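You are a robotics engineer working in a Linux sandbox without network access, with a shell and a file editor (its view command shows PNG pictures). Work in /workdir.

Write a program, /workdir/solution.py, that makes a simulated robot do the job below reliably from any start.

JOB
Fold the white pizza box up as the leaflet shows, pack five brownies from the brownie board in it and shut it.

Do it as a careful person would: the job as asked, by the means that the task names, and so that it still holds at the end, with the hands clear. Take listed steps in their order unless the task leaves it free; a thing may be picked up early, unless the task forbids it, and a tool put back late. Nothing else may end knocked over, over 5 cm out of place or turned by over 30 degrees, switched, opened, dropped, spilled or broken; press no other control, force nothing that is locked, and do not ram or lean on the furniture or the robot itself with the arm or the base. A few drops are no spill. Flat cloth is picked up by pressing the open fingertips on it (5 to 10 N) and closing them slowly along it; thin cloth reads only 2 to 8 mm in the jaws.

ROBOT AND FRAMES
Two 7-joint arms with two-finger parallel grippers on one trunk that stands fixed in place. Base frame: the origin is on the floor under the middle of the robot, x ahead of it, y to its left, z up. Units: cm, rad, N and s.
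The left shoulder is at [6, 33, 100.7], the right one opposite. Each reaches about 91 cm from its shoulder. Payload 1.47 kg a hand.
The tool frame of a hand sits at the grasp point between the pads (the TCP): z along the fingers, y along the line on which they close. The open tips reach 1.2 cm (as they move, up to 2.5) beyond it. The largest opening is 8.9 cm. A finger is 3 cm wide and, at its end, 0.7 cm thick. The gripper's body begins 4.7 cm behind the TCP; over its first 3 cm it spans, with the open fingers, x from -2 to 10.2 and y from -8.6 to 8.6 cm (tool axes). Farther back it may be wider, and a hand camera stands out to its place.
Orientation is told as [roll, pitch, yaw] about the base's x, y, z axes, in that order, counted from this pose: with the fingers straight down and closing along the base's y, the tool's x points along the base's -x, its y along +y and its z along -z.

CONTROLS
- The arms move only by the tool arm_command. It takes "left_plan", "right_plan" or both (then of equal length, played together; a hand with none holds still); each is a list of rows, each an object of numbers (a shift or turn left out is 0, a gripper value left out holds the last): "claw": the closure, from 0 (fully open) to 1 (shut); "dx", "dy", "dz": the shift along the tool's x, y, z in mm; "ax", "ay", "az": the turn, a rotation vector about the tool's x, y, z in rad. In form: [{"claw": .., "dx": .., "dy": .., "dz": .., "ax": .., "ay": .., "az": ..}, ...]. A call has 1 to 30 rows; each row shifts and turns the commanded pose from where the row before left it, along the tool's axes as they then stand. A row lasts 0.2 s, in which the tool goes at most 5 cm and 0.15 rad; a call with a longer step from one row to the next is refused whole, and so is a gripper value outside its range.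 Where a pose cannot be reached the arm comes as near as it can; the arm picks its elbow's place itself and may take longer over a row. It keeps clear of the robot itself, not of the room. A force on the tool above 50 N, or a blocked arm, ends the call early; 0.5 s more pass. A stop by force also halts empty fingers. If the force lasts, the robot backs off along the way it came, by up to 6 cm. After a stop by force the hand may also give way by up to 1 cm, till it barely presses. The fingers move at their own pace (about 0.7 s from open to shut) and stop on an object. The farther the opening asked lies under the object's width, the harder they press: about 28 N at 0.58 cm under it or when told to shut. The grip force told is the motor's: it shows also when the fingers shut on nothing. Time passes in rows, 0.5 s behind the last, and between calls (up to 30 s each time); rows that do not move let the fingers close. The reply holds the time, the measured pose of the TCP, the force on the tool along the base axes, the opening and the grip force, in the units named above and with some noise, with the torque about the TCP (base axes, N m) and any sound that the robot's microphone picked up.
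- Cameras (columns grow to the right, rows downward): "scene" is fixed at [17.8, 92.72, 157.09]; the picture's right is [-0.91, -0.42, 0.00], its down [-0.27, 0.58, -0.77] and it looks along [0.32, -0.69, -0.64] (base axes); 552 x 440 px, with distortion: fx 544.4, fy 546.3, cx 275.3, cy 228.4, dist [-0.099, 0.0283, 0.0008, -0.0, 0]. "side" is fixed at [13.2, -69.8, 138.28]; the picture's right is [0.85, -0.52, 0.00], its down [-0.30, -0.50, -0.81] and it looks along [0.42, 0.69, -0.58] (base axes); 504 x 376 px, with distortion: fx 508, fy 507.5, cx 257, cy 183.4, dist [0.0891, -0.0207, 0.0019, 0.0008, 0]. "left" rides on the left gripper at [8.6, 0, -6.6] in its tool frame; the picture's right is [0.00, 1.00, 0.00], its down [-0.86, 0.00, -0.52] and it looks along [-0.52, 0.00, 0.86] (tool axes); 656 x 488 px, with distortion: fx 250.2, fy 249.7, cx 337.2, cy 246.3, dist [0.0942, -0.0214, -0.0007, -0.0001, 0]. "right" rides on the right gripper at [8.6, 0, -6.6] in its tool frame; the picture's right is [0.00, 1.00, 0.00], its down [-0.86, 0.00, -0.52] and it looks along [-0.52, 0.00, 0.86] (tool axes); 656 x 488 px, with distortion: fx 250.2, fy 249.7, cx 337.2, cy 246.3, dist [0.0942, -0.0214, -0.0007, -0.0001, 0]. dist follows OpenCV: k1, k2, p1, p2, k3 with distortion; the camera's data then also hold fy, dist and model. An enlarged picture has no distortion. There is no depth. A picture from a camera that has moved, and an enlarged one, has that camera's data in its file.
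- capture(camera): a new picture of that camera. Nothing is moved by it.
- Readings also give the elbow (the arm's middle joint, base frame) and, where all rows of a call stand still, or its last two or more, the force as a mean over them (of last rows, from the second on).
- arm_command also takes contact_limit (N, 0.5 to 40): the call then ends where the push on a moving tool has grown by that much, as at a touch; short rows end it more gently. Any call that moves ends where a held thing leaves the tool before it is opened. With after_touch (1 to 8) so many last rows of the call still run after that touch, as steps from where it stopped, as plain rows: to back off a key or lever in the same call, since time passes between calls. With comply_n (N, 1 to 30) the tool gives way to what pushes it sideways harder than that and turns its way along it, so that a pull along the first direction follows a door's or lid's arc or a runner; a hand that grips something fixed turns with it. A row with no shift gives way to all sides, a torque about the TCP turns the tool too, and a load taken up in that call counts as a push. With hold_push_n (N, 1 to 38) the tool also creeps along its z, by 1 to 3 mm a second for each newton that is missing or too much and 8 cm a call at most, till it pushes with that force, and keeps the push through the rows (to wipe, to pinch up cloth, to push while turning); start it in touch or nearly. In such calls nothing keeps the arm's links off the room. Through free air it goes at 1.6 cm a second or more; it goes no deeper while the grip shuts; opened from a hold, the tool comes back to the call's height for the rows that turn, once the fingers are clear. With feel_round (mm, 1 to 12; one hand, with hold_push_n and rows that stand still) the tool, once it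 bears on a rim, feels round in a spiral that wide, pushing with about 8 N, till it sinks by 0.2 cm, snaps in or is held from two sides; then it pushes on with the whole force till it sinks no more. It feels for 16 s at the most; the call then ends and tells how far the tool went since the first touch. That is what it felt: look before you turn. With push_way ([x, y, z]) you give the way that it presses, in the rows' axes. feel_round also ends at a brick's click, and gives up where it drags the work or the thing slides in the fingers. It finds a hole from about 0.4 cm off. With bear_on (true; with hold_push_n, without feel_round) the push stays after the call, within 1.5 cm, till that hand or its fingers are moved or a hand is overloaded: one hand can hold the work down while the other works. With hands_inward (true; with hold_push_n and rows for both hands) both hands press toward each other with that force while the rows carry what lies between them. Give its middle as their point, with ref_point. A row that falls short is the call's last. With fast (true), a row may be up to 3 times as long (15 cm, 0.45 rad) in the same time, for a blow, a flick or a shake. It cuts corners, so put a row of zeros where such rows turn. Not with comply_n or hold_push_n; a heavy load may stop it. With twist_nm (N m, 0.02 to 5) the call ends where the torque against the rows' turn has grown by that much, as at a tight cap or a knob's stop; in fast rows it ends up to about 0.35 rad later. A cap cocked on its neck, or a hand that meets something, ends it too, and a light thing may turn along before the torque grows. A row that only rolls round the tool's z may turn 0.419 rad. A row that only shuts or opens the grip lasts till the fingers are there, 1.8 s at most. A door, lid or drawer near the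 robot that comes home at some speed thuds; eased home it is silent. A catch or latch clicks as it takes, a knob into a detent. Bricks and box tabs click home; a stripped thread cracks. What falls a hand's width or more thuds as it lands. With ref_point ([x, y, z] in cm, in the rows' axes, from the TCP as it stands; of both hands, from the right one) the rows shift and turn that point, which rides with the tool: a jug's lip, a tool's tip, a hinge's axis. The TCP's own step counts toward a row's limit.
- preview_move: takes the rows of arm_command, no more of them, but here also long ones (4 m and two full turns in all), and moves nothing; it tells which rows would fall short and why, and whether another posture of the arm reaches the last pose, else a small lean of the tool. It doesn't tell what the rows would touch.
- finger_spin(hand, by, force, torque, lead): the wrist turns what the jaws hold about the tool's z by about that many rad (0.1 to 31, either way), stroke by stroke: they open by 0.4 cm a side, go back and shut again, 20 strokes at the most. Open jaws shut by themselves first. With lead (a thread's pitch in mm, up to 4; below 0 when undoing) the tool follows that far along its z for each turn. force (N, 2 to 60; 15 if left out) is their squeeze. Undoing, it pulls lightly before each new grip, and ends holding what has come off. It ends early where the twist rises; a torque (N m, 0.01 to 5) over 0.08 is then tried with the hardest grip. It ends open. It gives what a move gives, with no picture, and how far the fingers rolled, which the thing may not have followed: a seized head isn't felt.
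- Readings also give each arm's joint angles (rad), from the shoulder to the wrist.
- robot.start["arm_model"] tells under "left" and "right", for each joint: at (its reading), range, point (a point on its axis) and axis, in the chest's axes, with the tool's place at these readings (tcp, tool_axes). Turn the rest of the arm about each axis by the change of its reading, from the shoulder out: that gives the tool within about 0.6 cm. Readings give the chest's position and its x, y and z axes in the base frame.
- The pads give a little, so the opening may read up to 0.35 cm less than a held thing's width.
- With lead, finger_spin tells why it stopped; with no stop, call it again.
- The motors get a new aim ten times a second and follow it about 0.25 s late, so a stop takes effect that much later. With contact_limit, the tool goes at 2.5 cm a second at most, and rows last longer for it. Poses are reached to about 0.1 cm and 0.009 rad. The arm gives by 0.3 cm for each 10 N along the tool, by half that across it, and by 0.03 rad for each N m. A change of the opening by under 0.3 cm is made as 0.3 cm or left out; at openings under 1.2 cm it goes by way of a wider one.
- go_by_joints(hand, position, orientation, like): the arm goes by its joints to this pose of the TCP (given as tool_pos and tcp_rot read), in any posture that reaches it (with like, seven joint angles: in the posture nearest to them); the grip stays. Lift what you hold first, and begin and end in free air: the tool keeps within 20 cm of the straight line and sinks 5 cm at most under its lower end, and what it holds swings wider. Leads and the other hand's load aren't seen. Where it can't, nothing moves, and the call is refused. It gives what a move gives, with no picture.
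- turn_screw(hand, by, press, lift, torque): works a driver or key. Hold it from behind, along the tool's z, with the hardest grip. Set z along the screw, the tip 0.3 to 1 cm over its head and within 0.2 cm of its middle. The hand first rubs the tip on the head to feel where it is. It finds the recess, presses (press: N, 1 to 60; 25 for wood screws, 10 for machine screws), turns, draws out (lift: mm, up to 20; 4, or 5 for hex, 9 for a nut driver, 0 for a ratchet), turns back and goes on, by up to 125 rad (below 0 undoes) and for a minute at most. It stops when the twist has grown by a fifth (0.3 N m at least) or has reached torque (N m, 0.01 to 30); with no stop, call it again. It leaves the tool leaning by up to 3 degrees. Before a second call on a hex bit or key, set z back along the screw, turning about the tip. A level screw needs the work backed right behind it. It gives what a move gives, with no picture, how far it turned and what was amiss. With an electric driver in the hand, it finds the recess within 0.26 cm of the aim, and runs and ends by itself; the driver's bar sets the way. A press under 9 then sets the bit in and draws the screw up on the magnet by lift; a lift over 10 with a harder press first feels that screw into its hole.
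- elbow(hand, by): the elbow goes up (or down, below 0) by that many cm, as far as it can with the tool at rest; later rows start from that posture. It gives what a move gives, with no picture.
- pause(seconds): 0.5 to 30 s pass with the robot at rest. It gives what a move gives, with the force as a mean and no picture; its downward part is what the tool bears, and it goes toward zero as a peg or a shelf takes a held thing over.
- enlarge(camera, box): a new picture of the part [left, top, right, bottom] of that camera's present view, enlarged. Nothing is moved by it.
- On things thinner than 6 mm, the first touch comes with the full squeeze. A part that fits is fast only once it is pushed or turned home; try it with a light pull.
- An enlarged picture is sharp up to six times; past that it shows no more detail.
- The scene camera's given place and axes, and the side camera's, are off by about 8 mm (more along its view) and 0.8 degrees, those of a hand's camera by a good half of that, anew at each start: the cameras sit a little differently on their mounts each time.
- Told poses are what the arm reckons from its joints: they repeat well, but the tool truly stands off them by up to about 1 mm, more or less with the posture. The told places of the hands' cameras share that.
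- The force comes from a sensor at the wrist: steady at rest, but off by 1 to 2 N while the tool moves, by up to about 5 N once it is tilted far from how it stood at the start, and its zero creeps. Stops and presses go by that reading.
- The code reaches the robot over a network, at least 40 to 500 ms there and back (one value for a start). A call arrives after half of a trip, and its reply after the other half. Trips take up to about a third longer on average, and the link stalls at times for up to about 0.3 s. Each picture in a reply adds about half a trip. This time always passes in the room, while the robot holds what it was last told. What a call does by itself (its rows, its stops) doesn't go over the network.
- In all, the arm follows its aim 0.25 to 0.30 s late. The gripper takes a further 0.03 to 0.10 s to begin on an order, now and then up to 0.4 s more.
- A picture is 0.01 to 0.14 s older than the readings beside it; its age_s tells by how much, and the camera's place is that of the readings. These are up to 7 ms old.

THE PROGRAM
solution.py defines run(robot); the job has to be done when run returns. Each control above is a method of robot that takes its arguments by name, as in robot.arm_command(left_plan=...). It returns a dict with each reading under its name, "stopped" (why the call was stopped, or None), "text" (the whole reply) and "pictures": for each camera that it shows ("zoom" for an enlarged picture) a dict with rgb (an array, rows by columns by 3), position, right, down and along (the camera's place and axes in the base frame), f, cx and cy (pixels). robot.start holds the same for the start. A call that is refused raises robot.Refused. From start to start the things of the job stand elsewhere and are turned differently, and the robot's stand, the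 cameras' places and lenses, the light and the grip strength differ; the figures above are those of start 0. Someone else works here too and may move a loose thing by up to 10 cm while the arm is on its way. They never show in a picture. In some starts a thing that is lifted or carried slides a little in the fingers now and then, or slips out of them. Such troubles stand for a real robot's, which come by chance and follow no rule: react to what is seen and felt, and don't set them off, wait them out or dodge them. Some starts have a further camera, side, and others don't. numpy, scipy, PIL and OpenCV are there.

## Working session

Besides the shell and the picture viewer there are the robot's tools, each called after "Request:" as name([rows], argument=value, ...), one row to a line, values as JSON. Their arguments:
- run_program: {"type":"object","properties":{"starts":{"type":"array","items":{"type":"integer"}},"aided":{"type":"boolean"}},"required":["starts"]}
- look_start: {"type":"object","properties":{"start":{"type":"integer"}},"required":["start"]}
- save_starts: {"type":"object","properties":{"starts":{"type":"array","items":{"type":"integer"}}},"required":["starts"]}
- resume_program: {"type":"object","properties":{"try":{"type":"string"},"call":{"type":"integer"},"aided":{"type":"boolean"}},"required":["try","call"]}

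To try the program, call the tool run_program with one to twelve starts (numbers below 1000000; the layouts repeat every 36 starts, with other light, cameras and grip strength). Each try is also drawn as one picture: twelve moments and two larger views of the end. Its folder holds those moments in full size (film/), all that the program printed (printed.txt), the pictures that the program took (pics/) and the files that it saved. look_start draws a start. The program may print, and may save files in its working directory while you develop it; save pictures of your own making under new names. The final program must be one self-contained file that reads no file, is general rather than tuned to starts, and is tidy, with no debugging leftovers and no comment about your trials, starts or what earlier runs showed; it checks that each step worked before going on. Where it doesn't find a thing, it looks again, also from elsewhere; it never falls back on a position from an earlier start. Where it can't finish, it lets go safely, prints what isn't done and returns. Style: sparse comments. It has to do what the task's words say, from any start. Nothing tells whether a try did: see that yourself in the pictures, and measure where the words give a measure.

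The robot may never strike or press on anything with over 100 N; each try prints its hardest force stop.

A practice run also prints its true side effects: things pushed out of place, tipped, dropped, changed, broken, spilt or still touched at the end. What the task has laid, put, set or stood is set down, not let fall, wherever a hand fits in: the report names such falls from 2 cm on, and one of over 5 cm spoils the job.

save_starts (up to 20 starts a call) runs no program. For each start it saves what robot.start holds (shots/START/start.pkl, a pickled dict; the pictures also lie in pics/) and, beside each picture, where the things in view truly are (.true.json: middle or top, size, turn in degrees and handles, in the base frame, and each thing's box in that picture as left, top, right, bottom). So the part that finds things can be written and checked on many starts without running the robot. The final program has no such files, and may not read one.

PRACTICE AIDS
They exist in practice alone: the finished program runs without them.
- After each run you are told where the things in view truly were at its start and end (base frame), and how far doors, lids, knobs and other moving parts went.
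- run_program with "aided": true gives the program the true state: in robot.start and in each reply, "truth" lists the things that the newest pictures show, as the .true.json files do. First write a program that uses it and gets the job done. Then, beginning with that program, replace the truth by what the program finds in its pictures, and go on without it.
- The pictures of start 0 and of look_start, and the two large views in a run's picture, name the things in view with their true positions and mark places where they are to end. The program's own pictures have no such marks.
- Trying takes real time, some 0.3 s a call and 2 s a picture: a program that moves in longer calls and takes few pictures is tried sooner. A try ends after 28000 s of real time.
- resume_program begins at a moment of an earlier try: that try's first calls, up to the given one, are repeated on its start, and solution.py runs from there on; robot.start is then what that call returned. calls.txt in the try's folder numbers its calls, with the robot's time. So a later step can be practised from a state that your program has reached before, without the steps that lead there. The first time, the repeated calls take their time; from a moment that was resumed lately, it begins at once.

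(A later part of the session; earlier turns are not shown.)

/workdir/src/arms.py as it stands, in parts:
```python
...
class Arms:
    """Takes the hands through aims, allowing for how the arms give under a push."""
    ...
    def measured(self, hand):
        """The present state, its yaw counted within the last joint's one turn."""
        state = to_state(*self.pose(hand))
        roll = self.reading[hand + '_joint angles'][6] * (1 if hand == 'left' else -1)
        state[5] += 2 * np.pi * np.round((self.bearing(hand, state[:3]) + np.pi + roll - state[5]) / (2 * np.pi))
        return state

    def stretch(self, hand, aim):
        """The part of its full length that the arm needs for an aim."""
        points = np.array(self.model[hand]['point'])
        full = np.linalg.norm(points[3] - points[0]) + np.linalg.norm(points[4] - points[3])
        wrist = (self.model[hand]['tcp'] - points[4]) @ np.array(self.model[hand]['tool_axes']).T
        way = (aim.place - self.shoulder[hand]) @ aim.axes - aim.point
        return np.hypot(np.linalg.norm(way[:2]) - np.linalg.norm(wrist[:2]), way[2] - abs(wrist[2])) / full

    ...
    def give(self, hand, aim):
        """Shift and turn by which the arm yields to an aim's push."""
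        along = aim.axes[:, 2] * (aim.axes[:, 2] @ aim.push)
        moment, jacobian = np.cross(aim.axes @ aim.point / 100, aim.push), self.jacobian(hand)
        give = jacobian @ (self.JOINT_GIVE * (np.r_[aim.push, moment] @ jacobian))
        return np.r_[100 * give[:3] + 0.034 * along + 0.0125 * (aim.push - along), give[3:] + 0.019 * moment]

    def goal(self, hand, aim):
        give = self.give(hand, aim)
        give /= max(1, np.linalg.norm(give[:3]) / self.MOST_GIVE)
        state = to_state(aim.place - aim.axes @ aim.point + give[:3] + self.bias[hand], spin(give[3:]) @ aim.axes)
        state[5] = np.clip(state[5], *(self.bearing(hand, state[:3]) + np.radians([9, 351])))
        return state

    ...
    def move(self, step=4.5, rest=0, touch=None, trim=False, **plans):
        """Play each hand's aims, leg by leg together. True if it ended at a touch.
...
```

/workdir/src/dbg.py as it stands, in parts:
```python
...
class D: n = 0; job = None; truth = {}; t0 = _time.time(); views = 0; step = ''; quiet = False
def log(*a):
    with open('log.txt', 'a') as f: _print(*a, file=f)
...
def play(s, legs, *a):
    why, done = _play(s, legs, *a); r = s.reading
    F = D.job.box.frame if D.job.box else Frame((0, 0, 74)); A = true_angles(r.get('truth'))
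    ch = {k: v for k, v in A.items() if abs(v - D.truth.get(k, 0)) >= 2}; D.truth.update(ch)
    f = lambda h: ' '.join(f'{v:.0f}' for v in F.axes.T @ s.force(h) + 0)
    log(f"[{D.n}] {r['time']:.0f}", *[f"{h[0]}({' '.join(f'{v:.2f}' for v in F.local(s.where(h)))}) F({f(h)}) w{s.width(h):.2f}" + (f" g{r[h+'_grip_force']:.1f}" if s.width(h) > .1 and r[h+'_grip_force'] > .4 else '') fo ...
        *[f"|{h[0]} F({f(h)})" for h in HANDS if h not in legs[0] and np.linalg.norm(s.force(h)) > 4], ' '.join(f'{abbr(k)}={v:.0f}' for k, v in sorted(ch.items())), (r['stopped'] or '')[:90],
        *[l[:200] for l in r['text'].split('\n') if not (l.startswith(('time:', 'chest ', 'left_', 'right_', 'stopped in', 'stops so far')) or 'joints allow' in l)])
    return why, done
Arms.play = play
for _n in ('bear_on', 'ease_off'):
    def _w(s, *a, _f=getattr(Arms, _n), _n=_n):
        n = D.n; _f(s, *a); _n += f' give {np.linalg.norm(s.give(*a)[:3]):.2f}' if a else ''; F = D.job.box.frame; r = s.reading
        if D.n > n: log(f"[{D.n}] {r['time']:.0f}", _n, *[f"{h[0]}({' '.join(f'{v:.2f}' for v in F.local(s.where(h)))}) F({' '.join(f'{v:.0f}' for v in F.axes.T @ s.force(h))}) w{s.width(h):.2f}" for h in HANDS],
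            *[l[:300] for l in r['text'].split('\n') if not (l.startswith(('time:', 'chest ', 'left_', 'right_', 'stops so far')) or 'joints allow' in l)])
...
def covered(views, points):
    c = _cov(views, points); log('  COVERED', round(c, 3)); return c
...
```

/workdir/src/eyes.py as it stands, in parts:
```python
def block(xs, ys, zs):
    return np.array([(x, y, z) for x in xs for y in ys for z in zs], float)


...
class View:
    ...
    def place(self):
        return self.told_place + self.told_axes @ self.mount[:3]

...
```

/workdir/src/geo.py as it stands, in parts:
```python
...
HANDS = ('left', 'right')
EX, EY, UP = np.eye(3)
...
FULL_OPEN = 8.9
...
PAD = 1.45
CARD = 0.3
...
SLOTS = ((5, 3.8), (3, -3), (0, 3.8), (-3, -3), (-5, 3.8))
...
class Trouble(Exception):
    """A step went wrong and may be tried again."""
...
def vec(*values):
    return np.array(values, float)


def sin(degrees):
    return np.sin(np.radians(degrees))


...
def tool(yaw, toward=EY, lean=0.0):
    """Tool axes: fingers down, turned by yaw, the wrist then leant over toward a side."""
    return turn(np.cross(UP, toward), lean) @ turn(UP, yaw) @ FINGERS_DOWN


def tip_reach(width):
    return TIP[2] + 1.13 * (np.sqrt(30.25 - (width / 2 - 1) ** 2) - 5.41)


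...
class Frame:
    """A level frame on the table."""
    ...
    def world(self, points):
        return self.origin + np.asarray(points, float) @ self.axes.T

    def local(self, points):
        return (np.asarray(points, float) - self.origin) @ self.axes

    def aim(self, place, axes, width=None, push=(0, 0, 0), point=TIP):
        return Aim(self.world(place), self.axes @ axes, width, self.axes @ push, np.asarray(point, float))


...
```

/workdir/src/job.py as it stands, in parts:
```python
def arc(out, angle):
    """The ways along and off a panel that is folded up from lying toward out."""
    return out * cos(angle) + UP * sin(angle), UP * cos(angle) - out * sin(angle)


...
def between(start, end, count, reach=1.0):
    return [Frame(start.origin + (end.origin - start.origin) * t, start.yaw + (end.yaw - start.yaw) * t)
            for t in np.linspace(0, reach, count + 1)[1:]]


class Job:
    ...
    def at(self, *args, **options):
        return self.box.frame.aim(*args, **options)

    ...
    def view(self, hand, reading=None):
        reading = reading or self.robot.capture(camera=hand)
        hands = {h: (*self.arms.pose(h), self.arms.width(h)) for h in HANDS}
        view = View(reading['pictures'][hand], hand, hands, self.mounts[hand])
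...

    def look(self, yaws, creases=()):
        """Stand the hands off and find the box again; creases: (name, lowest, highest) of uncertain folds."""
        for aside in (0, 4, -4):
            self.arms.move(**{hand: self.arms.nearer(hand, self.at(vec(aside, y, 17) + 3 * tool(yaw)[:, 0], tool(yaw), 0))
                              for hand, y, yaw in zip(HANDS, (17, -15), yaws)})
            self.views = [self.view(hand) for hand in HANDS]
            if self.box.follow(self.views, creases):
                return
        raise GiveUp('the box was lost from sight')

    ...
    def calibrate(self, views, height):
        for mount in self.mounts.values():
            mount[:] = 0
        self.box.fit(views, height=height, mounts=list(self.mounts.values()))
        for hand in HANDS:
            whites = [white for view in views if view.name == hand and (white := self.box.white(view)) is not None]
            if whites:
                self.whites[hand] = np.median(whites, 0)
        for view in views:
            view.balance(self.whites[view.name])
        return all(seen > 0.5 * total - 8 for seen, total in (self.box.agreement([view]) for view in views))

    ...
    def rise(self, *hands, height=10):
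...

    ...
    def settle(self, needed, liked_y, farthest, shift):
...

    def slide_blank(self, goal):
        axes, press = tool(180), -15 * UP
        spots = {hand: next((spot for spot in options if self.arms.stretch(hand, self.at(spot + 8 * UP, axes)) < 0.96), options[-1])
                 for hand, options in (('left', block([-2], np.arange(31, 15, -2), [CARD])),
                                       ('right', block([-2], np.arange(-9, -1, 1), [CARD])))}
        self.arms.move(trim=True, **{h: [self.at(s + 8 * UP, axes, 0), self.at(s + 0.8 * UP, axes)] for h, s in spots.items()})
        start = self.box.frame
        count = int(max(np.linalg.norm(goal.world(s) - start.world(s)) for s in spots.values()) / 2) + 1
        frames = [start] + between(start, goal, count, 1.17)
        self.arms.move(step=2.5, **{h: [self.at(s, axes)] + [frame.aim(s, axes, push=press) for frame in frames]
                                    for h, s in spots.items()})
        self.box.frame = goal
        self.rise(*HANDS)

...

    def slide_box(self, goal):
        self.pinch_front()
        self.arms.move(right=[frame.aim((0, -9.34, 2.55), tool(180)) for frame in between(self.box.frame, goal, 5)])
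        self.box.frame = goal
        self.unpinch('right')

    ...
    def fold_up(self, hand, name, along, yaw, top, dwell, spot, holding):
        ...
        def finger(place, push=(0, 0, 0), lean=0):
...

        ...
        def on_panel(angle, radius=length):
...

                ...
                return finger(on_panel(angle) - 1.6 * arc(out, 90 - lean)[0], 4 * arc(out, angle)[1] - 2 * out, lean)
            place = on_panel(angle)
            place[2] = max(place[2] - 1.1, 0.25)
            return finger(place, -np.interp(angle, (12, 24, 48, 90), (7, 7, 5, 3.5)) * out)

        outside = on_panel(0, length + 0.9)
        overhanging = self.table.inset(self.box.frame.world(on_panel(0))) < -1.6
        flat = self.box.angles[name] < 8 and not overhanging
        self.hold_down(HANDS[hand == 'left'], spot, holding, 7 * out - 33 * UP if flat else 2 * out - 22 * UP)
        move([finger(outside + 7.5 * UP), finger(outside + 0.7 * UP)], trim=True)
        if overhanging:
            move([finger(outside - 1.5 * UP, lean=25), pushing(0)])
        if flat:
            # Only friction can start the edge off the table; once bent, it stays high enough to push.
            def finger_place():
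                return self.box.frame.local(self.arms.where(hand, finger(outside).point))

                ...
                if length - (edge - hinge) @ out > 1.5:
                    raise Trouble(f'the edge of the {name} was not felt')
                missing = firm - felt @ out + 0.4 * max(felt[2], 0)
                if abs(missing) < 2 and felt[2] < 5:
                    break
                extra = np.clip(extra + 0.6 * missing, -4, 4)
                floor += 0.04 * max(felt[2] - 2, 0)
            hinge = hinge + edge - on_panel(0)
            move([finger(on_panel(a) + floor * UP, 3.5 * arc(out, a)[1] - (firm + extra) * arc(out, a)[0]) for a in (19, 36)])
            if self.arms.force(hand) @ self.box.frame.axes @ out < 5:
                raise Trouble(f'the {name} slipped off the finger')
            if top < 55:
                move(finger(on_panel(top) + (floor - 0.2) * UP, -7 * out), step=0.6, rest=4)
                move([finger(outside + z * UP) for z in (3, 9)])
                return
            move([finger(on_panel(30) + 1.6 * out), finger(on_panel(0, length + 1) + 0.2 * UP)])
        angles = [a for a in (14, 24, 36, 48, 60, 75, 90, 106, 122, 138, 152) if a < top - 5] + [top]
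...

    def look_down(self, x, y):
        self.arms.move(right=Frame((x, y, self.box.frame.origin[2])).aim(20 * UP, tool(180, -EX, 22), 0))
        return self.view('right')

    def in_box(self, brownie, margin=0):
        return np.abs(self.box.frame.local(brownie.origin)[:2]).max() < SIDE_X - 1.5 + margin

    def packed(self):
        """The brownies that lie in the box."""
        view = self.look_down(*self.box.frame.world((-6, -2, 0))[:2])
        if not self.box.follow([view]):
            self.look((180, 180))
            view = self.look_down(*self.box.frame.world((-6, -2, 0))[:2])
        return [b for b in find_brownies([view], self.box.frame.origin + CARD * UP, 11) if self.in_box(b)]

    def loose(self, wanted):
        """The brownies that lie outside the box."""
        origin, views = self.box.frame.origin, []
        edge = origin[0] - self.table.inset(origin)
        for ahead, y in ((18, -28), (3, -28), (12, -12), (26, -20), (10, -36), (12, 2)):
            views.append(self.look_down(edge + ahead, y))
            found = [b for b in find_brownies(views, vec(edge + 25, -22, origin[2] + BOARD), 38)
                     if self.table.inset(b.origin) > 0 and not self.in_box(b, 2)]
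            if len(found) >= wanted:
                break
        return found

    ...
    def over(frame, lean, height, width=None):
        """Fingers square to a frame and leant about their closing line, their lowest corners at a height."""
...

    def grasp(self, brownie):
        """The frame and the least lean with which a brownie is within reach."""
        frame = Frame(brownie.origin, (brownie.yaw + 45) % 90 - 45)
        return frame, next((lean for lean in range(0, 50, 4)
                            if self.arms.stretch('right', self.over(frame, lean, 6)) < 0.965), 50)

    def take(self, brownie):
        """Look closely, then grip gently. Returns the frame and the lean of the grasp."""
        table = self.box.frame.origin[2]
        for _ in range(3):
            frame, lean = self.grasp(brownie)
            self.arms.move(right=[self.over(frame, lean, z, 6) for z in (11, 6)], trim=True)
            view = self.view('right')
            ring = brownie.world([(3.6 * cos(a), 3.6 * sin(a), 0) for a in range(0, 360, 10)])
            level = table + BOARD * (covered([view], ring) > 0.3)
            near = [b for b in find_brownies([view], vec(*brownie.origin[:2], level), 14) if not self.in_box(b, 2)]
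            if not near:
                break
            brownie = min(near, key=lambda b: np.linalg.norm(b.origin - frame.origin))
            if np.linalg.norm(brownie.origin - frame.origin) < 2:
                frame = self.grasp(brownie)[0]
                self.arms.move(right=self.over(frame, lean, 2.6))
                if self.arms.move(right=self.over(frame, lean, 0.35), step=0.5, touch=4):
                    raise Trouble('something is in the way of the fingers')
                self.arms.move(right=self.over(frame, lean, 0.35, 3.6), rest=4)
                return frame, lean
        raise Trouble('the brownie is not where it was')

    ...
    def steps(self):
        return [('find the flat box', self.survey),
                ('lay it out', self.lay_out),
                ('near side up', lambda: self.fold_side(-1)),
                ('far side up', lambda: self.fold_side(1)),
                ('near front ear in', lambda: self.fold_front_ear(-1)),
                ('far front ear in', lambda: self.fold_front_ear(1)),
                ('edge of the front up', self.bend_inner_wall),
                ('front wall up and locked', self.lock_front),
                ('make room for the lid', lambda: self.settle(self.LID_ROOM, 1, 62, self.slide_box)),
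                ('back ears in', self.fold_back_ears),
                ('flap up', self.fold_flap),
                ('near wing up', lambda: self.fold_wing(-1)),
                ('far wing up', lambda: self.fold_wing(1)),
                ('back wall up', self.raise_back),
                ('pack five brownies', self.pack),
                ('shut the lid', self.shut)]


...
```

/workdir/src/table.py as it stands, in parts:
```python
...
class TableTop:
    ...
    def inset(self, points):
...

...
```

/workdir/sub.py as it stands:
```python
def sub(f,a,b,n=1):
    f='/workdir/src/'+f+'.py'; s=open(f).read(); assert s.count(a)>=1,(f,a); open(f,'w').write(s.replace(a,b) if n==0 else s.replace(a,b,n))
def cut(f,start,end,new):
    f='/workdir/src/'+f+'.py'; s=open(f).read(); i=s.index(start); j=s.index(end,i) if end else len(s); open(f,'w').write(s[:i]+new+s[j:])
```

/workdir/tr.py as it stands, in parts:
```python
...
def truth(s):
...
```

View /workdir/v/a.png

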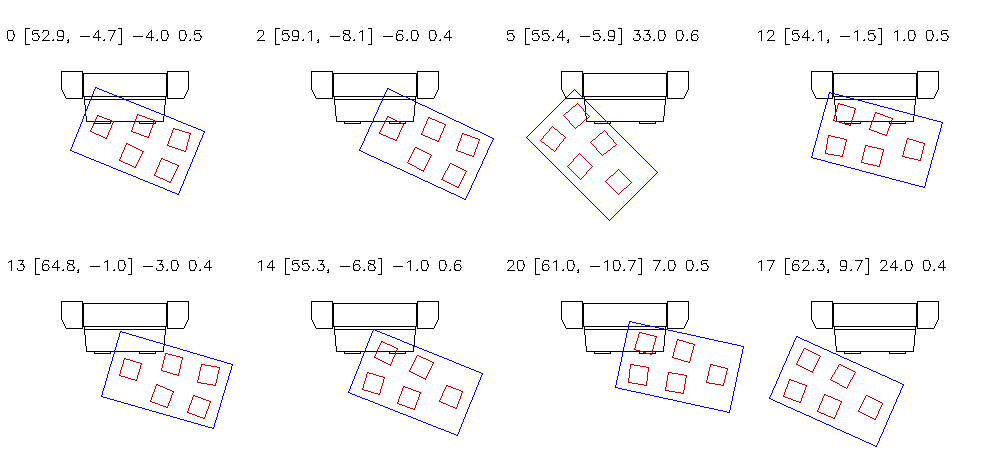

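```bash
cd /workdir && cat > /tmp/e.py <<'EOF'
from sub import *
cut('job', "    def slide_blank(self, goal):", "    def slide_box(self", '''    def hold_board(self):
        """Rest the open right fingertips on the board, in the gaps between the brownies."""
        brownies = self.loose(len(SLOTS))
        if len(brownies) < len(SLOTS):
            raise Trouble('the brownies are not all in sight')
        middle, tip = np.mean([b.origin for b in brownies], 0), (0, 0, tip_reach(FULL_OPEN))
        outline = cv2.convexHull(np.float32([b.origin[:2] for b in brownies]))
        pads = block((-PAD, 0, PAD), (-4.8, 4.8), [0])

        def room(frame):
            points = frame.world(pads)
            inside = min(cv2.pointPolygonTest(outline, tuple(p[:2]), True) for p in points)
            return min(inside + 2, *(np.abs(b.local(points)[:, :2]).max(1).min() - 2 for b in brownies))

        frame = max((Frame(middle + shift, yaw) for shift in block(*[np.arange(-3, 3.1, 0.5)] * 2, [0])
                     for yaw in range(-90, 90, 10)), key=room)
        lean = self.least_lean(frame)
        axes = tool(180, -EX, lean)
        if room(frame) < 0.4:
            raise Trouble('there is no room for the fingers on the board')
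        self.arms.move(right=[frame.aim(z * UP, axes, FULL_OPEN, point=tip) for z in (9, 1.5)], trim=True)
        self.arms.move(right=frame.aim(-UP, axes, point=tip), step=0.3, touch=3)

    def slide_blank(self, goal):
        """Drag the blank with a fingertip of each hand; if the board lies on it, one hand keeps that in place."""
        axes, start = tool(180), self.box.frame
        ahead = start.world(block(np.arange(-12, 12, 0.5), (-22.2, -21.7), [0]))
        if covered(self.views, ahead[self.table.inset(ahead) > 1.5]) > 0.08:
            self.hold_board()
            spots, press = {'left': vec(0, 8, CARD)}, 25
        else:
            options = {'left': block([-2], np.arange(31, 15, -2), [CARD]), 'right': block([-2], np.arange(-9, -1), [CARD])}
            spots, press = {h: next((s for s in row if self.arms.stretch(h, self.at(s + 8 * UP, axes)) < 0.96), row[-1])
                            for h, row in options.items()}, 15
        self.arms.move(trim=True, **{h: [self.at(s + 8 * UP, axes, 0), self.at(s + 0.8 * UP, axes)] for h, s in spots.items()})
        count = int(max(np.linalg.norm(goal.world(s) - start.world(s)) for s in spots.values()) / 2) + 1
        frames = [start] + between(start, goal, count, 1.17)
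        self.arms.move(step=2.5, **{h: [self.at(s, axes)] + [frame.aim(s, axes, push=-press * UP) for frame in frames]
                                    for h, s in spots.items()})
        self.box.frame = goal
        self.rise(*HANDS)

''')
sub('job', "('lay it out', self.lay_out),", "('lay it out', lambda: self.settle(self.FLAT_ROOM, 10, 68, self.slide_blank)),")
cut('job', "    def grasp(self, brownie):", "    def take(self", '''    def least_lean(self, frame):
        return next((lean for lean in range(0, 50, 4) if self.arms.stretch('right', self.over(frame, lean, 6)) < 0.965), 50)

    def grasp(self, brownie):
        """The frame and the lean with which to take a brownie."""
        frame = Frame(brownie.origin, (brownie.yaw + 45) % 90 - 45)
        return frame, self.least_lean(frame)

''')
sub('job', "move([finger(on_panel(a) + floor * UP, 3.5 * arc(out, a)[1] - (firm + extra) * arc(out, a)[0]) for a in (19, 36)])",
 "move([finger(on_panel(a, length - 0.35) + floor * UP, 3.5 * arc(out, a)[1] - (firm + extra) * arc(out, a)[0])\n                  for a in (19, 36)])")
sub('job', "7 * out - 33 * UP if flat", "9 * out - 33 * UP if flat")
sub('dbg', "    f = lambda h:", "    el = ''\n    for h in HANDS:\n        if np.linalg.norm(np.subtract(r[h + '_elbow'], D.truth.get(h, (0, 0, 0)))) > 6: D.truth[h] = r[h + '_elbow']; el += f' E{h[0]}' + str(np.round(r[h + '_elbow']).astype(int).tolist()).replace(' ', '')\n    f = lambda h:")
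sub('dbg', "(r['stopped'] or '')[:90],", "(r['stopped'] or '')[:90] + el,")
sub('dbg', "'stopped in', 'stops so far'", "'stopped in', 'stops so far', 'hardest press'")
EOF
python3 /tmp/e.py; cat > src/patch.py <<'EOF'

def pack(s):
    a = s.arms
    def show(t): log('   ', t, np.round(a.reading['right_elbow']), np.round(a.reading['right_joint angles'], 2), a.reading['text'][-150:].replace('\n', ' / ') if 'elbow' in t else '')
    show('start')
    for x, y, z, lean, yaw in ((58, -28, 20, 22, 0), (63, -38, 11, 0, 9), (63, -38, 6, 0, 9), (50, 0, 8, 0, 0), (64, -45, 11, 0, 16), (52, -28, 20, 22, 0), (46, -28, 20, 22, 0), (42, -32, 10, 0, 0), (42, -44, 10, 0, 0)):
        a.move(right=s.over(Frame((x, y, 75), yaw), lean, z, 0)); show(f'at {x} {y} {z}')
        if ELB:
            a.reading = s.robot.elbow(hand='right', by=20); show('elbow')
    raise SystemExit
Job.pack = pack
ELB = 1
EOF
./M from=066_start26:14
```

```text
resume 066_start26 call 215
Tue Dec 29 06:39:43 2026
```

Request:
resume_program(try="066_start26", call=215)

```text
start 26: the program ran to its end; ended at 475 s after 18 calls; force stops 0; side effects: none; picture: runs/067_start26/film.png
truly, at the start (base frame, cm): white pizza box middle [54.6, -9.8, 74.2], turned -13.0 degrees; brownie middle [62.7, -38.3, 75.9], turned -81.0 degrees; white pizza box inside top [54.7, -9.6, 74.3], turned -13.0 degrees; brownie middle [80.1, -38.7, 75.9], turned -79.0 degrees; brownie middle [64.1, -45.5, 75.9], turned -74.0 degrees; brownie middle [72.5, -43.9, 75.9], turned -76.0 degrees; brownie middle [71.1, -36.7, 75.9], turned -83.0 degrees; white pizza box left side middle [43.2, -7.1, 74.2], turned to -0.0 degrees (shut 90.0, open 0.0); white pizza box left back ear middle [46.0, 4.8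, 74.2], turned to -0.0 degrees (shut 90.0, open 0.0); white pizza box left front ear middle [40.5, -19.0, 74.2], turned to 0.0 degrees (shut 90.0, open 0.0); white pizza box back wall middle [57.4, 2.1, 74.2], turned to -0.1 degrees (shut 90.0, open 0.0); white pizza box inner wall middle [50.5, -27.3, 74.1], turned to 0.0 degrees (shut 90.0, open 0.0); white pizza box front wall middle [51.9, -21.7, 74.2], turned to 0.0 degrees (shut 90.0, open 0.0); white pizza box wall top middle [51.2, -24.5, 74.2], turned to 0.0 degrees (shut 90.0, open 0.0); white pizza box left lid wing middle [49.8, 16.3, 74.1], turned to 0.0 degrees (shut 90.0, open 0.0); white pizza box lid middle [60.1, 13.5, 74.1], turned to 0.1 degrees (shut 90.0, open 0.0)
truly, at the end (base frame, cm): white pizza box middle [49.9, 1.1, 74.1], turned -1.0 degrees; brownie middle [65.3, -40.0, 75.9], turned -81.0 degrees; white pizza box inside top [49.9, 1.3, 74.3], turned -1.0 degrees; brownie middle [80.1, -38.7, 75.9], turned -79.0 degrees; brownie middle [64.1, -45.5, 75.9], turned -74.0 degrees; brownie middle [72.5, -43.9, 75.9], turned -76.0 degrees; brownie middle [71.1, -36.7, 75.9], turned -83.0 degrees; white pizza box right lid wing middle [58.8, 23.9, 80.7], turned to 92.6 degrees (shut 90.0, open 0.0); white pizza box lid middle [50.2, 24.3, 78.6], turned to 0.8 degrees (shut 90.0, open 0.0); white pizza box left lid wing middle [41.6, 24.1, 80.7], turned to 93.3 degrees (shut 90.0, open 0.0); white pizza box right back ear middle [56.4, 10.6, 76.7], turned to 84.6 degrees (shut 90.0, open 0.0); white pizza box lid flap middle [50.3, 33.8, 83.5], turned to 48.5 degrees (shut 90.0, open 0.0); white pizza box back wall middle [50.1, 13.2, 74.9], turned to 17.8 degrees (shut 90.0, open 0.0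); white pizza box left back ear middle [43.7, 10.2, 76.8], turned to 95.9 degrees (shut 90.0, open 0.0); white pizza box right side middle [59.1, 1.0, 76.7], turned to 89.5 degrees (shut 90.0, open 0.0); white pizza box left side middle [40.7, 1.2, 76.7], turned to 88.9 degrees (shut 90.0, open 0.0)
truly, parts that move: white pizza box left side turns from 90 (shut) to 0 (open) degrees: -0 at the start, -0 to 141 on the way, 88.9 at the end; white pizza box left back ear turns from 90 (shut) to 0 (open) degrees: -0 at the start, -13.3 to 165.2 on the way, 95.9 at the end; white pizza box left front ear turns from 90 (shut) to 0 (open) degrees: 0 at the start, -13.3 to 149.3 on the way, 89.6 at the end; white pizza box back wall turns from 90 (shut) to 0 (open) degrees: -0.1 at the start, -0.4 to 17.8 on the way, 17.8 at the end; white pizza box inner wall turns from 90 (shut) to 0 (open) degrees: 0 at the start, -0.2 to 108.4 on the way, 96.8 at the end; white pizza box front wall turns from 90 (shut) to 0 (open) degrees: 0 at the start, 0 to 90.6 on the way, 89.5 at the end; white pizza box wall top turns from 90 (shut) to 0 (open) degrees: 0 at the start, 0 to 97.2 on the way, 82.3 at the end; white pizza box left lid wing turns from 90 (shut) to 0 (open) degrees: 0 at the start, 0 to 159.2 on the way, 93.3 at the end
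```

```bash
cd /workdir && grep -v "^\[.*w0.00  *\(Er.*\)\?$" runs/067_start26/log.txt | cut -c1-250
```

```text
== 14 pack five brownies call 215 robot 445s real 622s
    start [ 13. -25. 128.] [ 1.26  0.24 -0.94  1.94  0.23  1.07  0.23] 
[216] 447 r(8.52 -29.20 21.58) F(0 -0 -0) w0.00   El[13,25,129] Er[9,-38,130]
    at 58 -28 20 [  9. -38. 130.] [ 1.22 -0.21 -1.08  2.24 -0.38  0.65  0.37] 
    elbow [  9. -38. 130.] [ 1.22 -0.21 -1.08  2.24 -0.38  0.65  0.37]  of reach, approached as far as the arm can: row 1 / chest position: [0.0, -0.0, 100.68] / chest axes: [[1.0, 0.0, 0.0], [0.0, 1.0, 0.0], [0.0, 0.0, 1.0]]
    at 63 -38 11 [ 24. -25. 123.] [ 0.64  0.61 -0.9   1.7   0.52  1.1  -0.58] 
    elbow [ 23. -28. 124.] [ 0.44  0.5  -0.64  1.71  0.34  1.04 -0.46]  of reach, approached as far as the arm can: row 1 / chest position: [0.0, -0.0, 100.68] / chest axes: [[1.0, 0.0, 0.0], [0.0, 1.0, 0.0], [0.0, 0.0, 1.0]]
    at 63 -38 6 [ 25. -28. 123.] [ 0.42  0.57 -0.59  1.76  0.38  0.93 -0.5 ] 
    elbow [ 25. -30. 124.] [ 0.29  0.53 -0.44  1.77  0.28  0.91 -0.43]  of reach, approached as far as the arm can: row 1 / chest position: [0.0, -0.0, 100.68] / chest axes: [[1.0, 0.0, 0.0], [0.0, 1.0, 0.0], [0.0, 0.0, 1.0]]
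    at 50 0 8 [ 17. -22. 126.] [ 0.88  0.4  -0.27  1.87  0.13  0.9   0.56] 
    elbow [ 17. -22. 126.] [ 0.88  0.4  -0.26  1.87  0.13  0.89  0.55]  of reach, approached as far as the arm can: row 1 / chest position: [0.0, -0.0, 100.68] / chest axes: [[1.0, 0.0, 0.0], [0.0, 1.0, 0.0], [0.0, 0.0, 1.0]]
    at 64 -45 11 [ 25. -32. 124.] [ 0.15  0.53 -0.44  1.61  0.25  1.06 -0.64] 
    elbow [ 24. -35. 124.] [-0.05  0.5  -0.18  1.62  0.1   1.04 -0.55]  of reach, approached as far as the arm can: row 1 / chest position: [0.0, -0.0, 100.68] / chest axes: [[1.0, 0.0, 0.0], [0.0, 1.0, 0.0], [0.0, 0.0, 1.0]]
    at 52 -28 20 [  3. -34. 130.] [ 0.16 -0.3  -0.03  2.44 -0.1   0.61  0.2 ] 
    elbow [  3. -34. 130.] [ 0.16 -0.3  -0.03  2.44 -0.1   0.61  0.2 ]  of reach, approached as far as the arm can: row 1 / chest position: [0.0, -0.0, 100.68] / chest axes: [[1.0, 0.0, 0.0], [0.0, 1.0, 0.0], [0.0, 0.0, 1.0]]
    at 46 -28 20 [ -4. -35. 129.] [ 0.16 -0.52 -0.01  2.62 -0.1   0.66  0.22] 
    elbow [ -4. -35. 129.] [ 0.16 -0.52 -0.01  2.62 -0.1   0.66  0.22]  of reach, approached as far as the arm can: row 1 / chest position: [0.0, -0.0, 100.68] / chest axes: [[1.0, 0.0, 0.0], [0.0, 1.0, 0.0], [0.0, 0.0, 1.0]]
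    at 42 -32 10 [  5. -34. 130.] [ 0.15 -0.23 -0.13  2.56 -0.04  0.81  0.06] 
    elbow [  5. -34. 130.] [ 0.15 -0.23 -0.13  2.56 -0.04  0.81  0.06]  of reach, approached as far as the arm can: row 1 / chest position: [0.0, -0.0, 100.68] / chest axes: [[1.0, 0.0, 0.0], [0.0, 1.0, 0.0], [0.0, 0.0, 1.0]]
    at 42 -44 10 [  6. -35. 130.] [ 0.02 -0.18 -0.31  2.51 -0.08  0.81 -0.24] 
    elbow [  6. -35. 130.] [ 0.02 -0.18 -0.31  2.51 -0.08  0.81 -0.24]  of reach, approached as far as the arm can: row 1 / chest position: [0.0, -0.0, 100.68] / chest axes: [[1.0, 0.0, 0.0], [0.0, 1.0, 0.0], [0.0, 0.0, 1.0]]
== end call 233 robot 475s real 642s
```

```bash
cd /workdir && rm src/patch.py && sed -i "s/el += f' E{h\[0\]}' + str(np.round(r\[h + '_elbow'\]).astype(int).tolist()).replace(' ', '')/el += f' E{h[0]}' + str(np.round(r[h + '_elbow']).astype(int).tolist() + np.round(r[h + '_joint angles'][:3], 1).tolist()).replace(' ', '')/" src/dbg.py && ./M from=066_start26:14 last=14
```

```text
resume 066_start26 call 215
Tue Dec 29 06:51:50 2026
```

Request:
resume_program(try="066_start26", call=215, aided=true)

```text
start 26: the program ran to its end; ended at 685 s after 149 calls; force stops 0; side effects: none; picture: runs/068_start26/film.png
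truly, at the start (base frame, cm): white pizza box middle [54.6, -9.8, 74.2], turned -13.0 degrees; brownie middle [62.7, -38.3, 75.9], turned -81.0 degrees; white pizza box inside top [54.7, -9.6, 74.3], turned -13.0 degrees; brownie middle [80.1, -38.7, 75.9], turned -79.0 degrees; brownie middle [64.1, -45.5, 75.9], turned -74.0 degrees; brownie middle [72.5, -43.9, 75.9], turned -76.0 degrees; brownie middle [71.1, -36.7, 75.9], turned -83.0 degrees; white pizza box left side middle [43.2, -7.1, 74.2], turned to -0.0 degrees (shut 90.0, open 0.0); white pizza box left back ear middle [46.0, 4.8, 74.2], turned to -0.0 degrees (shut 90.0, open 0.0); white pizza box left front ear middle [40.5, -19.0, 74.2], turned to 0.0 degrees (shut 90.0, open 0.0); white pizza box back wall middle [57.4, 2.1, 74.2], turned to -0.1 degrees (shut 90.0, open 0.0); white pizza box inner wall middle [50.5, -27.3, 74.1], turned to 0.0 degrees (shut 90.0, open 0.0); white pizza box front wall middle [51.9, -21.7, 74.2], turned to 0.0 degrees (shut 90.0, open 0.0); white pizza box wall top middle [51.2, -24.5, 74.2], turned to 0.0 degrees (shut 90.0, open 0.0); white pizza box left lid wing middle [49.8, 16.3, 74.1], turned to 0.0 degrees (shut 90.0, open 0.0); white pizza box lid middle [60.1, 13.5, 74.1], turned to 0.1 degrees (shut 90.0, open 0.0)
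truly, at the end (base frame, cm): white pizza box middle [49.9, 1.1, 74.1], turned -1.0 degrees; brownie middle [54.7, 4.8, 75.2], turned -90.0 degrees; white pizza box inside top [49.9, 1.3, 74.3], turned -1.0 degrees; brownie middle [52.7, -1.9, 75.2], turned -91.0 degrees; brownie middle [49.8, 4.9, 75.2], turned -90.0 degrees; brownie middle [46.6, -1.8, 75.2], turned -90.0 degrees; brownie middle [62.7, -38.3, 75.9], turned -81.0 degrees; brownie board middle [71.8, -40.3, 74.5], turned -79.0 degrees; white pizza box right lid wing middle [58.8, 23.9, 80.7], turned to 92.6 degrees (shut 90.0, open 0.0); white pizza box lid middle [50.2, 24.3, 78.6], turned to 0.8 degrees (shut 90.0, open 0.0); white pizza box left lid wing middle [41.6, 24.1, 80.7], turned to 93.3 degrees (shut 90.0, open 0.0); white pizza box lid flap middle [50.3, 33.8, 83.5], turned to 48.5 degrees (shut 90.0, open 0.0); white pizza box right back ear middle [56.4, 10.6, 76.7], turned to 84.6 degrees (shut 90.0, open 0.0); white pizza box back wall middle [50.1, 13.2, 74.9], turned to 17.8 degrees (shut 90.0, open 0.0); white pizza box left back ear middle [43.7, 10.2, 76.8], turned to 95.9 degrees (shut 90.0, open 0.0); white pizza box right side middle [59.1, 1.0, 76.7], turned to 89.5 degrees (shut 90.0, open 0.0)
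truly, parts that move: white pizza box left side turns from 90 (shut) to 0 (open) degrees: -0 at the start, -0 to 88.9 on the way, 88.9 at the end; white pizza box left back ear turns from 90 (shut) to 0 (open) degrees: -0 at the start, -0 to 95.9 on the way, 95.9 at the end; white pizza box left front ear turns from 90 (shut) to 0 (open) degrees: 0 at the start, 0 to 0 on the way, 0 at the end; white pizza box back wall turns from 90 (shut) to 0 (open) degrees: -0.1 at the start, -0.1 to 17.8 on the way, 17.8 at the end; white pizza box inner wall turns from 90 (shut) to 0 (open) degrees: 0 at the start, 0 to 96.8 on the way, 96.8 at the end; white pizza box front wall turns from 90 (shut) to 0 (open) degrees: 0 at the start, 0 to 89.5 on the way, 89.5 at the end; white pizza box wall top turns from 90 (shut) to 0 (open) degrees: 0 at the start, 0 to 82.3 on the way, 82.3 at the end; white pizza box left lid wing turns from 90 (shut) to 0 (open) degrees: 0 at the start, 0 to 93.3 on the way, 93.3 at the end
pack a brownie: stopped in row 5 (right hand): the arm was blocked (forearm on something outside)
pack a brownie: stopped in row 5 (right hand): the arm was blocked (forearm on something outside)
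pack a brownie: stopped in row 3 (right hand): the arm was blocked (forearm on something outside)
pack a brownie: stopped in row 1 (right hand): the arm was blocked (forearm on something outside)
pack a brownie: stopped in row 1 (right hand): the arm was blocked (forearm on something outside)
pack a brownie: stopped in row 1 (right hand): the arm was blocked (forearm on something outside)
pack a brownie: stopped in row 1 (right hand): the arm was blocked (forearm on something outside)
pack a brownie: stopped in row 1 (right hand): the arm was blocked (forearm on something outside)
Stopped: could not pack five brownies. Not done: pack five brownies, shut the lid
```

```bash
cd /workdir && grep -E " Er|PRINT|stopped" runs/068_start26/log.txt | sed 's/F([^)]*)//' | cut -c1-200
```

```text
[216] 447 r(-5.87 -2.09 20.15)  w0.00 bw=18 fbe=85 fs=90 fW=93 flap=48 fw=90 iw=97 nbe=96 ns=89 nW=93 wt=82  El[13,25,129,1.3,0.2,-1.1] Er[10,-33,130,1.5,-0.1,-0.7]
[218] 450 r(7.22 -29.17 20.11)  w0.00   Er[10,-43,128,1.4,-0.4,-1.2]
[220] 453 r(-7.73 -29.35 20.10)  w0.00   Er[-3,-52,122,1.0,-0.9,-0.7]
[222] 456 r(0.97 -13.38 20.06)  w0.00   Er[9,-37,130,1.3,-0.2,-0.8]
[224] 460 r(15.06 -21.17 20.12)  w0.00   Er[15,-25,128,1.1,0.3,-1.0]
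[226] 465 r(30.70 -39.60 7.37)  w6.02   Er[34,-31,112,0.2,1.0,-0.5]
[235] 480 r(5.16 3.63 7.18)  w3.68 g2.0   Er[14,-13,121,1.4,0.7,-0.8]
[240] 488 r(-5.97 -2.10 19.98)  w0.00   Er[2,-25,129,2.6,0.3,-1.9]
[242] 491 r(7.23 -29.23 19.97)  w0.00   Er[7,-30,130,2.5,0.2,-2.4]
[244] 494 r(22.99 -44.92 6.84)  w6.02   Er[30,-44,114,2.6,-1.0,-2.5]
[251] 506 r(3.07 -2.97 6.97)  w3.68 g1.3   Er[28,-34,121,2.9,-0.7,-2.2]
[256] 513 r(-6.02 -2.01 20.05)  w0.00   Er[13,-36,129,2.1,-0.3,-1.2]
[258] 516 r(7.21 -29.07 20.08)  w0.00   Er[12,-51,124,1.6,-0.7,-1.3]
[260] 519 r(21.64 -37.60 7.05)  w6.02   Er[30,-47,112,2.5,-1.1,-2.0]
[267] 533 r(-0.07 3.74 6.91)  w3.68 g1.7   Er[32,-33,116,3.0,-1.0,-1.9]
[272] 542 r(-5.93 -2.07 20.13)  w0.00   Er[20,-40,126,2.3,-0.6,-1.3]
[274] 546 r(7.04 -28.94 20.07)  w0.00   Er[14,-55,119,1.7,-0.9,-1.3]
[276] 550 r(14.70 -46.48 7.01)  w6.02   Er[23,-55,112,2.0,-1.2,-1.8]
[283] 561 r(-3.04 -2.90 6.90)  w3.68 g2.2   Er[31,-40,116,2.6,-1.0,-1.7]
[288] 568 r(-6.05 -2.03 20.06)  w0.00   Er[23,-42,123,2.4,-0.7,-1.3]
[290] 571 r(7.15 -29.11 20.03)  w0.00   Er[16,-57,116,1.8,-1.1,-1.3]
[292] 574 r(13.25 -39.22 7.05)  w6.02   Er[24,-55,110,2.1,-1.2,-1.7]
[295] 578 r(13.68 -39.47 2.98)  w6.02  stopped in row 5 (right hand): the arm was blocked (forearm on something outside); the com the right forearm leant on something, up to 57 N
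PRINT pack a brownie: stopped in row 5 (right hand): the arm was blocked (forearm on something outside)
[298] 584 r(-6.08 -2.05 19.94)  w0.00   Er[24,-42,123,2.4,-0.8,-1.3]
[300] 588 r(6.85 -28.89 19.97)  w0.00   Er[16,-57,115,1.8,-1.1,-1.3]
[302] 592 r(13.02 -39.24 6.91)  w6.02   Er[24,-55,110,2.1,-1.2,-1.7]
[305] 595 r(13.73 -39.43 3.23)  w6.02  stopped in row 5 (right hand): the arm was blocked (forearm on something outside); the com the right forearm leant on something, up to 56 N
PRINT pack a brownie: stopped in row 5 (right hand): the arm was blocked (forearm on something outside)
[308] 601 r(-5.99 -2.03 20.07)  w0.00   Er[24,-42,123,2.4,-0.8,-1.3]
[310] 604 r(7.10 -29.11 20.03)  w0.00   Er[16,-57,115,1.8,-1.1,-1.3]
[312] 607 r(13.10 -39.32 6.99)  w6.02   Er[24,-55,110,2.1,-1.2,-1.6]
[315] 609 r(13.55 -39.25 3.64)  w6.02  stopped in row 3 (right hand): the arm was blocked (forearm on something outside); the com the right forearm leant on something, up to 57 N
PRINT pack a brownie: stopped in row 3 (right hand): the arm was blocked (forearm on something outside)
[318] 615 r(-5.82 -1.95 20.16)  w0.00   Er[24,-42,122,2.4,-0.8,-1.3]
[320] 618 r(7.30 -29.05 20.07)  w0.00   Er[16,-57,115,1.8,-1.1,-1.3]
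[322] 621 r(13.31 -39.15 6.97)  w6.02   Er[24,-55,110,2.1,-1.2,-1.6]
[324] 623 r(13.42 -39.42 4.24)  w6.02  stopped in row 1 (right hand): the arm was blocked (forearm on something outside); the com the right forearm leant on something, up to 26 N
PRINT pack a brownie: stopped in row 1 (right hand): the arm was blocked (forearm on something outside)
[327] 628 r(-5.88 -2.01 20.01)  w0.00   Er[24,-42,122,2.4,-0.8,-1.3]
[329] 631 r(7.04 -28.93 20.06)  w0.00   Er[16,-57,115,1.8,-1.1,-1.3]
[331] 634 r(13.13 -39.13 7.00)  w6.02   Er[24,-55,109,2.1,-1.3,-1.6]
[333] 636 r(13.17 -39.46 4.40)  w6.02  stopped in row 1 (right hand): the arm was blocked (forearm on something outside); the com the right forearm leant on something, up to 18 N
PRINT pack a brownie: stopped in row 1 (right hand): the arm was blocked (forearm on something outside)
[336] 642 r(-5.86 -2.02 20.14)  w0.00   Er[24,-42,122,2.4,-0.8,-1.3]
[338] 645 r(7.16 -28.89 20.16)  w0.00   Er[16,-57,115,1.8,-1.1,-1.3]
[340] 649 r(13.37 -39.14 7.16)  w6.02   Er[24,-55,109,2.1,-1.3,-1.6]
[342] 651 r(13.37 -39.45 4.99)  w6.02  stopped in row 1 (right hand): the arm was blocked (forearm on something outside); the com the right forearm leant on something, up to 23 N
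PRINT pack a brownie: stopped in row 1 (right hand): the arm was blocked (forearm on something outside)
[345] 656 r(-6.05 -2.07 19.99)  w0.00   Er[25,-42,122,2.4,-0.8,-1.3]
[347] 659 r(7.00 -29.11 19.92)  w0.00   Er[16,-58,114,1.8,-1.1,-1.3]
[349] 662 r(13.18 -39.23 6.84)  w6.02   Er[24,-56,109,2.1,-1.3,-1.6]
[351] 664 r(13.64 -39.40 5.06)  w6.02  stopped in row 1 (right hand): the arm was blocked (forearm on something outside); the com the right forearm leant on something, up to 47 N
PRINT pack a brownie: stopped in row 1 (right hand): the arm was blocked (forearm on something outside)
[354] 670 r(-6.00 -2.13 20.03)  w0.00   Er[25,-43,122,2.4,-0.8,-1.3]
[356] 674 r(7.02 -29.02 20.02)  w0.00   Er[16,-57,114,1.8,-1.1,-1.2]
[358] 678 r(13.10 -39.21 6.93)  w6.02   Er[24,-55,109,2.1,-1.3,-1.6]
[360] 679 r(13.12 -39.55 5.03)  w6.02  stopped in row 1 (right hand): the arm was blocked (forearm on something outside); the com the right forearm leant on something, up to 27 N
PRINT pack a brownie: stopped in row 1 (right hand): the arm was blocked (forearm on something outside)
PRINT Stopped: could not pack five brownies. Not done: pack five brownies, shut the lid
```

```bash
cd /workdir && cat > /tmp/e.py <<'EOF'
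from sub import *
sub('arms', "    def stretch(self", '''    def straighten(self, hand):
        """Close to its shoulder an arm's posture wanders till the elbow swings out; set it upright again."""
        angles, sign = self.reading[hand + '_joint angles'], 1 if hand == 'right' else -1
        state = self.measured(hand)
        bearing = self.bearing(hand, state[:3])
        if abs(angles[0] - sign * bearing) > 0.6:
            like = [sign * bearing, 0.2, 0, angles[3], 0, angles[5], sign * (bearing + np.pi - state[5])]
            try:
                self.reading = self.robot.go_by_joints(hand=hand, position=self.reading[hand + '_tool_pos'], like=list(map(float, like)),
                                                       orientation=self.reading[hand + '_tcp_rot'])
            except self.robot.Refused:
                return
            self.state[hand] = self.measured(hand)

    def stretch(self''')
sub('job', "            self.views = [self.view(hand) for hand in HANDS]\n            if self.box.follow", "            for hand in HANDS:\n                self.arms.straighten(hand)\n            self.views = [self.view(hand) for hand in HANDS]\n            if self.box.follow")
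cut('job', "    def look_down(self", "    def in_box", '''    def look_down(self, x, y):
        """The right camera's view of a place; the wrist stays well out and tilts to it."""
        lean = np.clip(1.5 * (x - 60), -16, 24)
        self.arms.move(right=Frame((56, y, self.box.frame.origin[2])).aim((27 * sin(lean), 0, 20), tool(180, -EX, lean), 0))
        self.arms.straighten('right')
        return self.view('right')

''')
sub('job', "self.look_down(*self.box.frame.world((-6, -2, 0))[:2])", "self.look_down(*self.box.frame.world((3, -2, 0))[:2])", 0)
sub('job', "((18, -28), (3, -28), (12, -12), (26, -20), (10, -36), (12, 2))", "((30, -28), (14, -28), (20, -12), (40, -22), (20, -37), (8, -20), (20, 2))")
sub('dbg', "for _n in ('bear_on', 'ease_off'):", "for _n in ('bear_on', 'ease_off', 'straighten'):")
sub('dbg', "_n += f' give {np.linalg.norm(s.give(*a)[:3]):.2f}' if a else '';", "_n += f' give {np.linalg.norm(s.give(*a)[:3]):.2f}' if len(a) > 1 else ' ' + a[0] + str(np.round(s.reading[a[0] + '_joint angles'], 1)) if a else '';")
sub('dbg', "F = D.job.box.frame; r = s.reading\n        if", "F = D.job.box.frame if D.job.box else Frame((0, 0, 74)); r = s.reading\n        if")
EOF
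python3 /tmp/e.py
./M from=066_start26:14 last=14
```

```text
resume 066_start26 call 215
Tue Dec 29 06:56:35 2026
```

Request:
resume_program(try="066_start26", call=215, aided=true)

```text
start 26: the program ran to its end; ended at 593 s after 91 calls; force stops 0; side effects: none; picture: runs/069_start26/film.png
truly, at the start (base frame, cm): white pizza box middle [54.6, -9.8, 74.2], turned -13.0 degrees; brownie middle [62.7, -38.3, 75.9], turned -81.0 degrees; white pizza box inside top [54.7, -9.6, 74.3], turned -13.0 degrees; brownie middle [80.1, -38.7, 75.9], turned -79.0 degrees; brownie middle [64.1, -45.5, 75.9], turned -74.0 degrees; brownie middle [72.5, -43.9, 75.9], turned -76.0 degrees; brownie middle [71.1, -36.7, 75.9], turned -83.0 degrees; white pizza box left side middle [43.2, -7.1, 74.2], turned to -0.0 degrees (shut 90.0, open 0.0); white pizza box left back ear middle [46.0, 4.8, 74.2], turned to -0.0 degrees (shut 90.0, open 0.0); white pizza box left front ear middle [40.5, -19.0, 74.2], turned to 0.0 degrees (shut 90.0, open 0.0); white pizza box back wall middle [57.4, 2.1, 74.2], turned to -0.1 degrees (shut 90.0, open 0.0); white pizza box inner wall middle [50.5, -27.3, 74.1], turned to 0.0 degrees (shut 90.0, open 0.0); white pizza box front wall middle [51.9, -21.7, 74.2], turned to 0.0 degrees (shut 90.0, open 0.0); white pizza box wall top middle [51.2, -24.5, 74.2], turned to 0.0 degrees (shut 90.0, open 0.0); white pizza box left lid wing middle [49.8, 16.3, 74.1], turned to 0.0 degrees (shut 90.0, open 0.0); white pizza box lid middle [60.1, 13.5, 74.1], turned to 0.1 degrees (shut 90.0, open 0.0)
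truly, at the end (base frame, cm): white pizza box middle [49.9, 1.1, 74.1], turned -1.0 degrees; brownie middle [54.6, 4.8, 75.2], turned -90.0 degrees; white pizza box inside top [49.9, 1.3, 74.3], turned -1.0 degrees; brownie middle [52.4, -1.9, 75.2], turned -90.0 degrees; brownie middle [49.7, 4.8, 75.2], turned -90.0 degrees; brownie middle [46.6, -1.8, 75.2], turned -90.0 degrees; brownie middle [44.7, 4.9, 75.2], turned -90.0 degrees; white pizza box right lid wing middle [58.8, 23.9, 80.7], turned to 92.6 degrees (shut 90.0, open 0.0); white pizza box lid middle [50.2, 24.3, 78.6], turned to 0.8 degrees (shut 90.0, open 0.0); white pizza box left lid wing middle [41.6, 24.1, 80.7], turned to 93.3 degrees (shut 90.0, open 0.0); white pizza box right back ear middle [56.4, 10.6, 76.7], turned to 84.6 degrees (shut 90.0, open 0.0); white pizza box wall top middle [49.8, -8.2, 79.3], turned to 82.3 degrees (shut 90.0, open 0.0); white pizza box lid flap middle [50.3, 33.8, 83.5], turned to 48.5 degrees (shut 90.0, open 0.0); white pizza box back wall middle [50.1, 13.2, 74.9], turned to 17.8 degrees (shut 90.0, open 0.0); white pizza box inner wall middle [49.9, -7.9, 76.8], turned to 96.8 degrees (shut 90.0, open 0.0); white pizza box left back ear middle [43.7, 10.2, 76.8], turned to 95.9 degrees (shut 90.0, open 0.0)
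truly, parts that move: white pizza box left side turns from 90 (shut) to 0 (open) degrees: -0 at the start, -0 to 88.9 on the way, 88.9 at the end; white pizza box left back ear turns from 90 (shut) to 0 (open) degrees: -0 at the start, -0 to 95.9 on the way, 95.9 at the end; white pizza box left front ear turns from 90 (shut) to 0 (open) degrees: 0 at the start, 0 to 0 on the way, 0 at the end; white pizza box back wall turns from 90 (shut) to 0 (open) degrees: -0.1 at the start, -0.1 to 17.8 on the way, 17.8 at the end; white pizza box inner wall turns from 90 (shut) to 0 (open) degrees: 0 at the start, 0 to 96.8 on the way, 96.8 at the end; white pizza box front wall turns from 90 (shut) to 0 (open) degrees: 0 at the start, 0 to 89.5 on the way, 89.5 at the end; white pizza box wall top turns from 90 (shut) to 0 (open) degrees: 0 at the start, 0 to 82.3 on the way, 82.3 at the end; white pizza box left lid wing turns from 90 (shut) to 0 (open) degrees: 0 at the start, 0 to 93.3 on the way, 93.3 at the end
```

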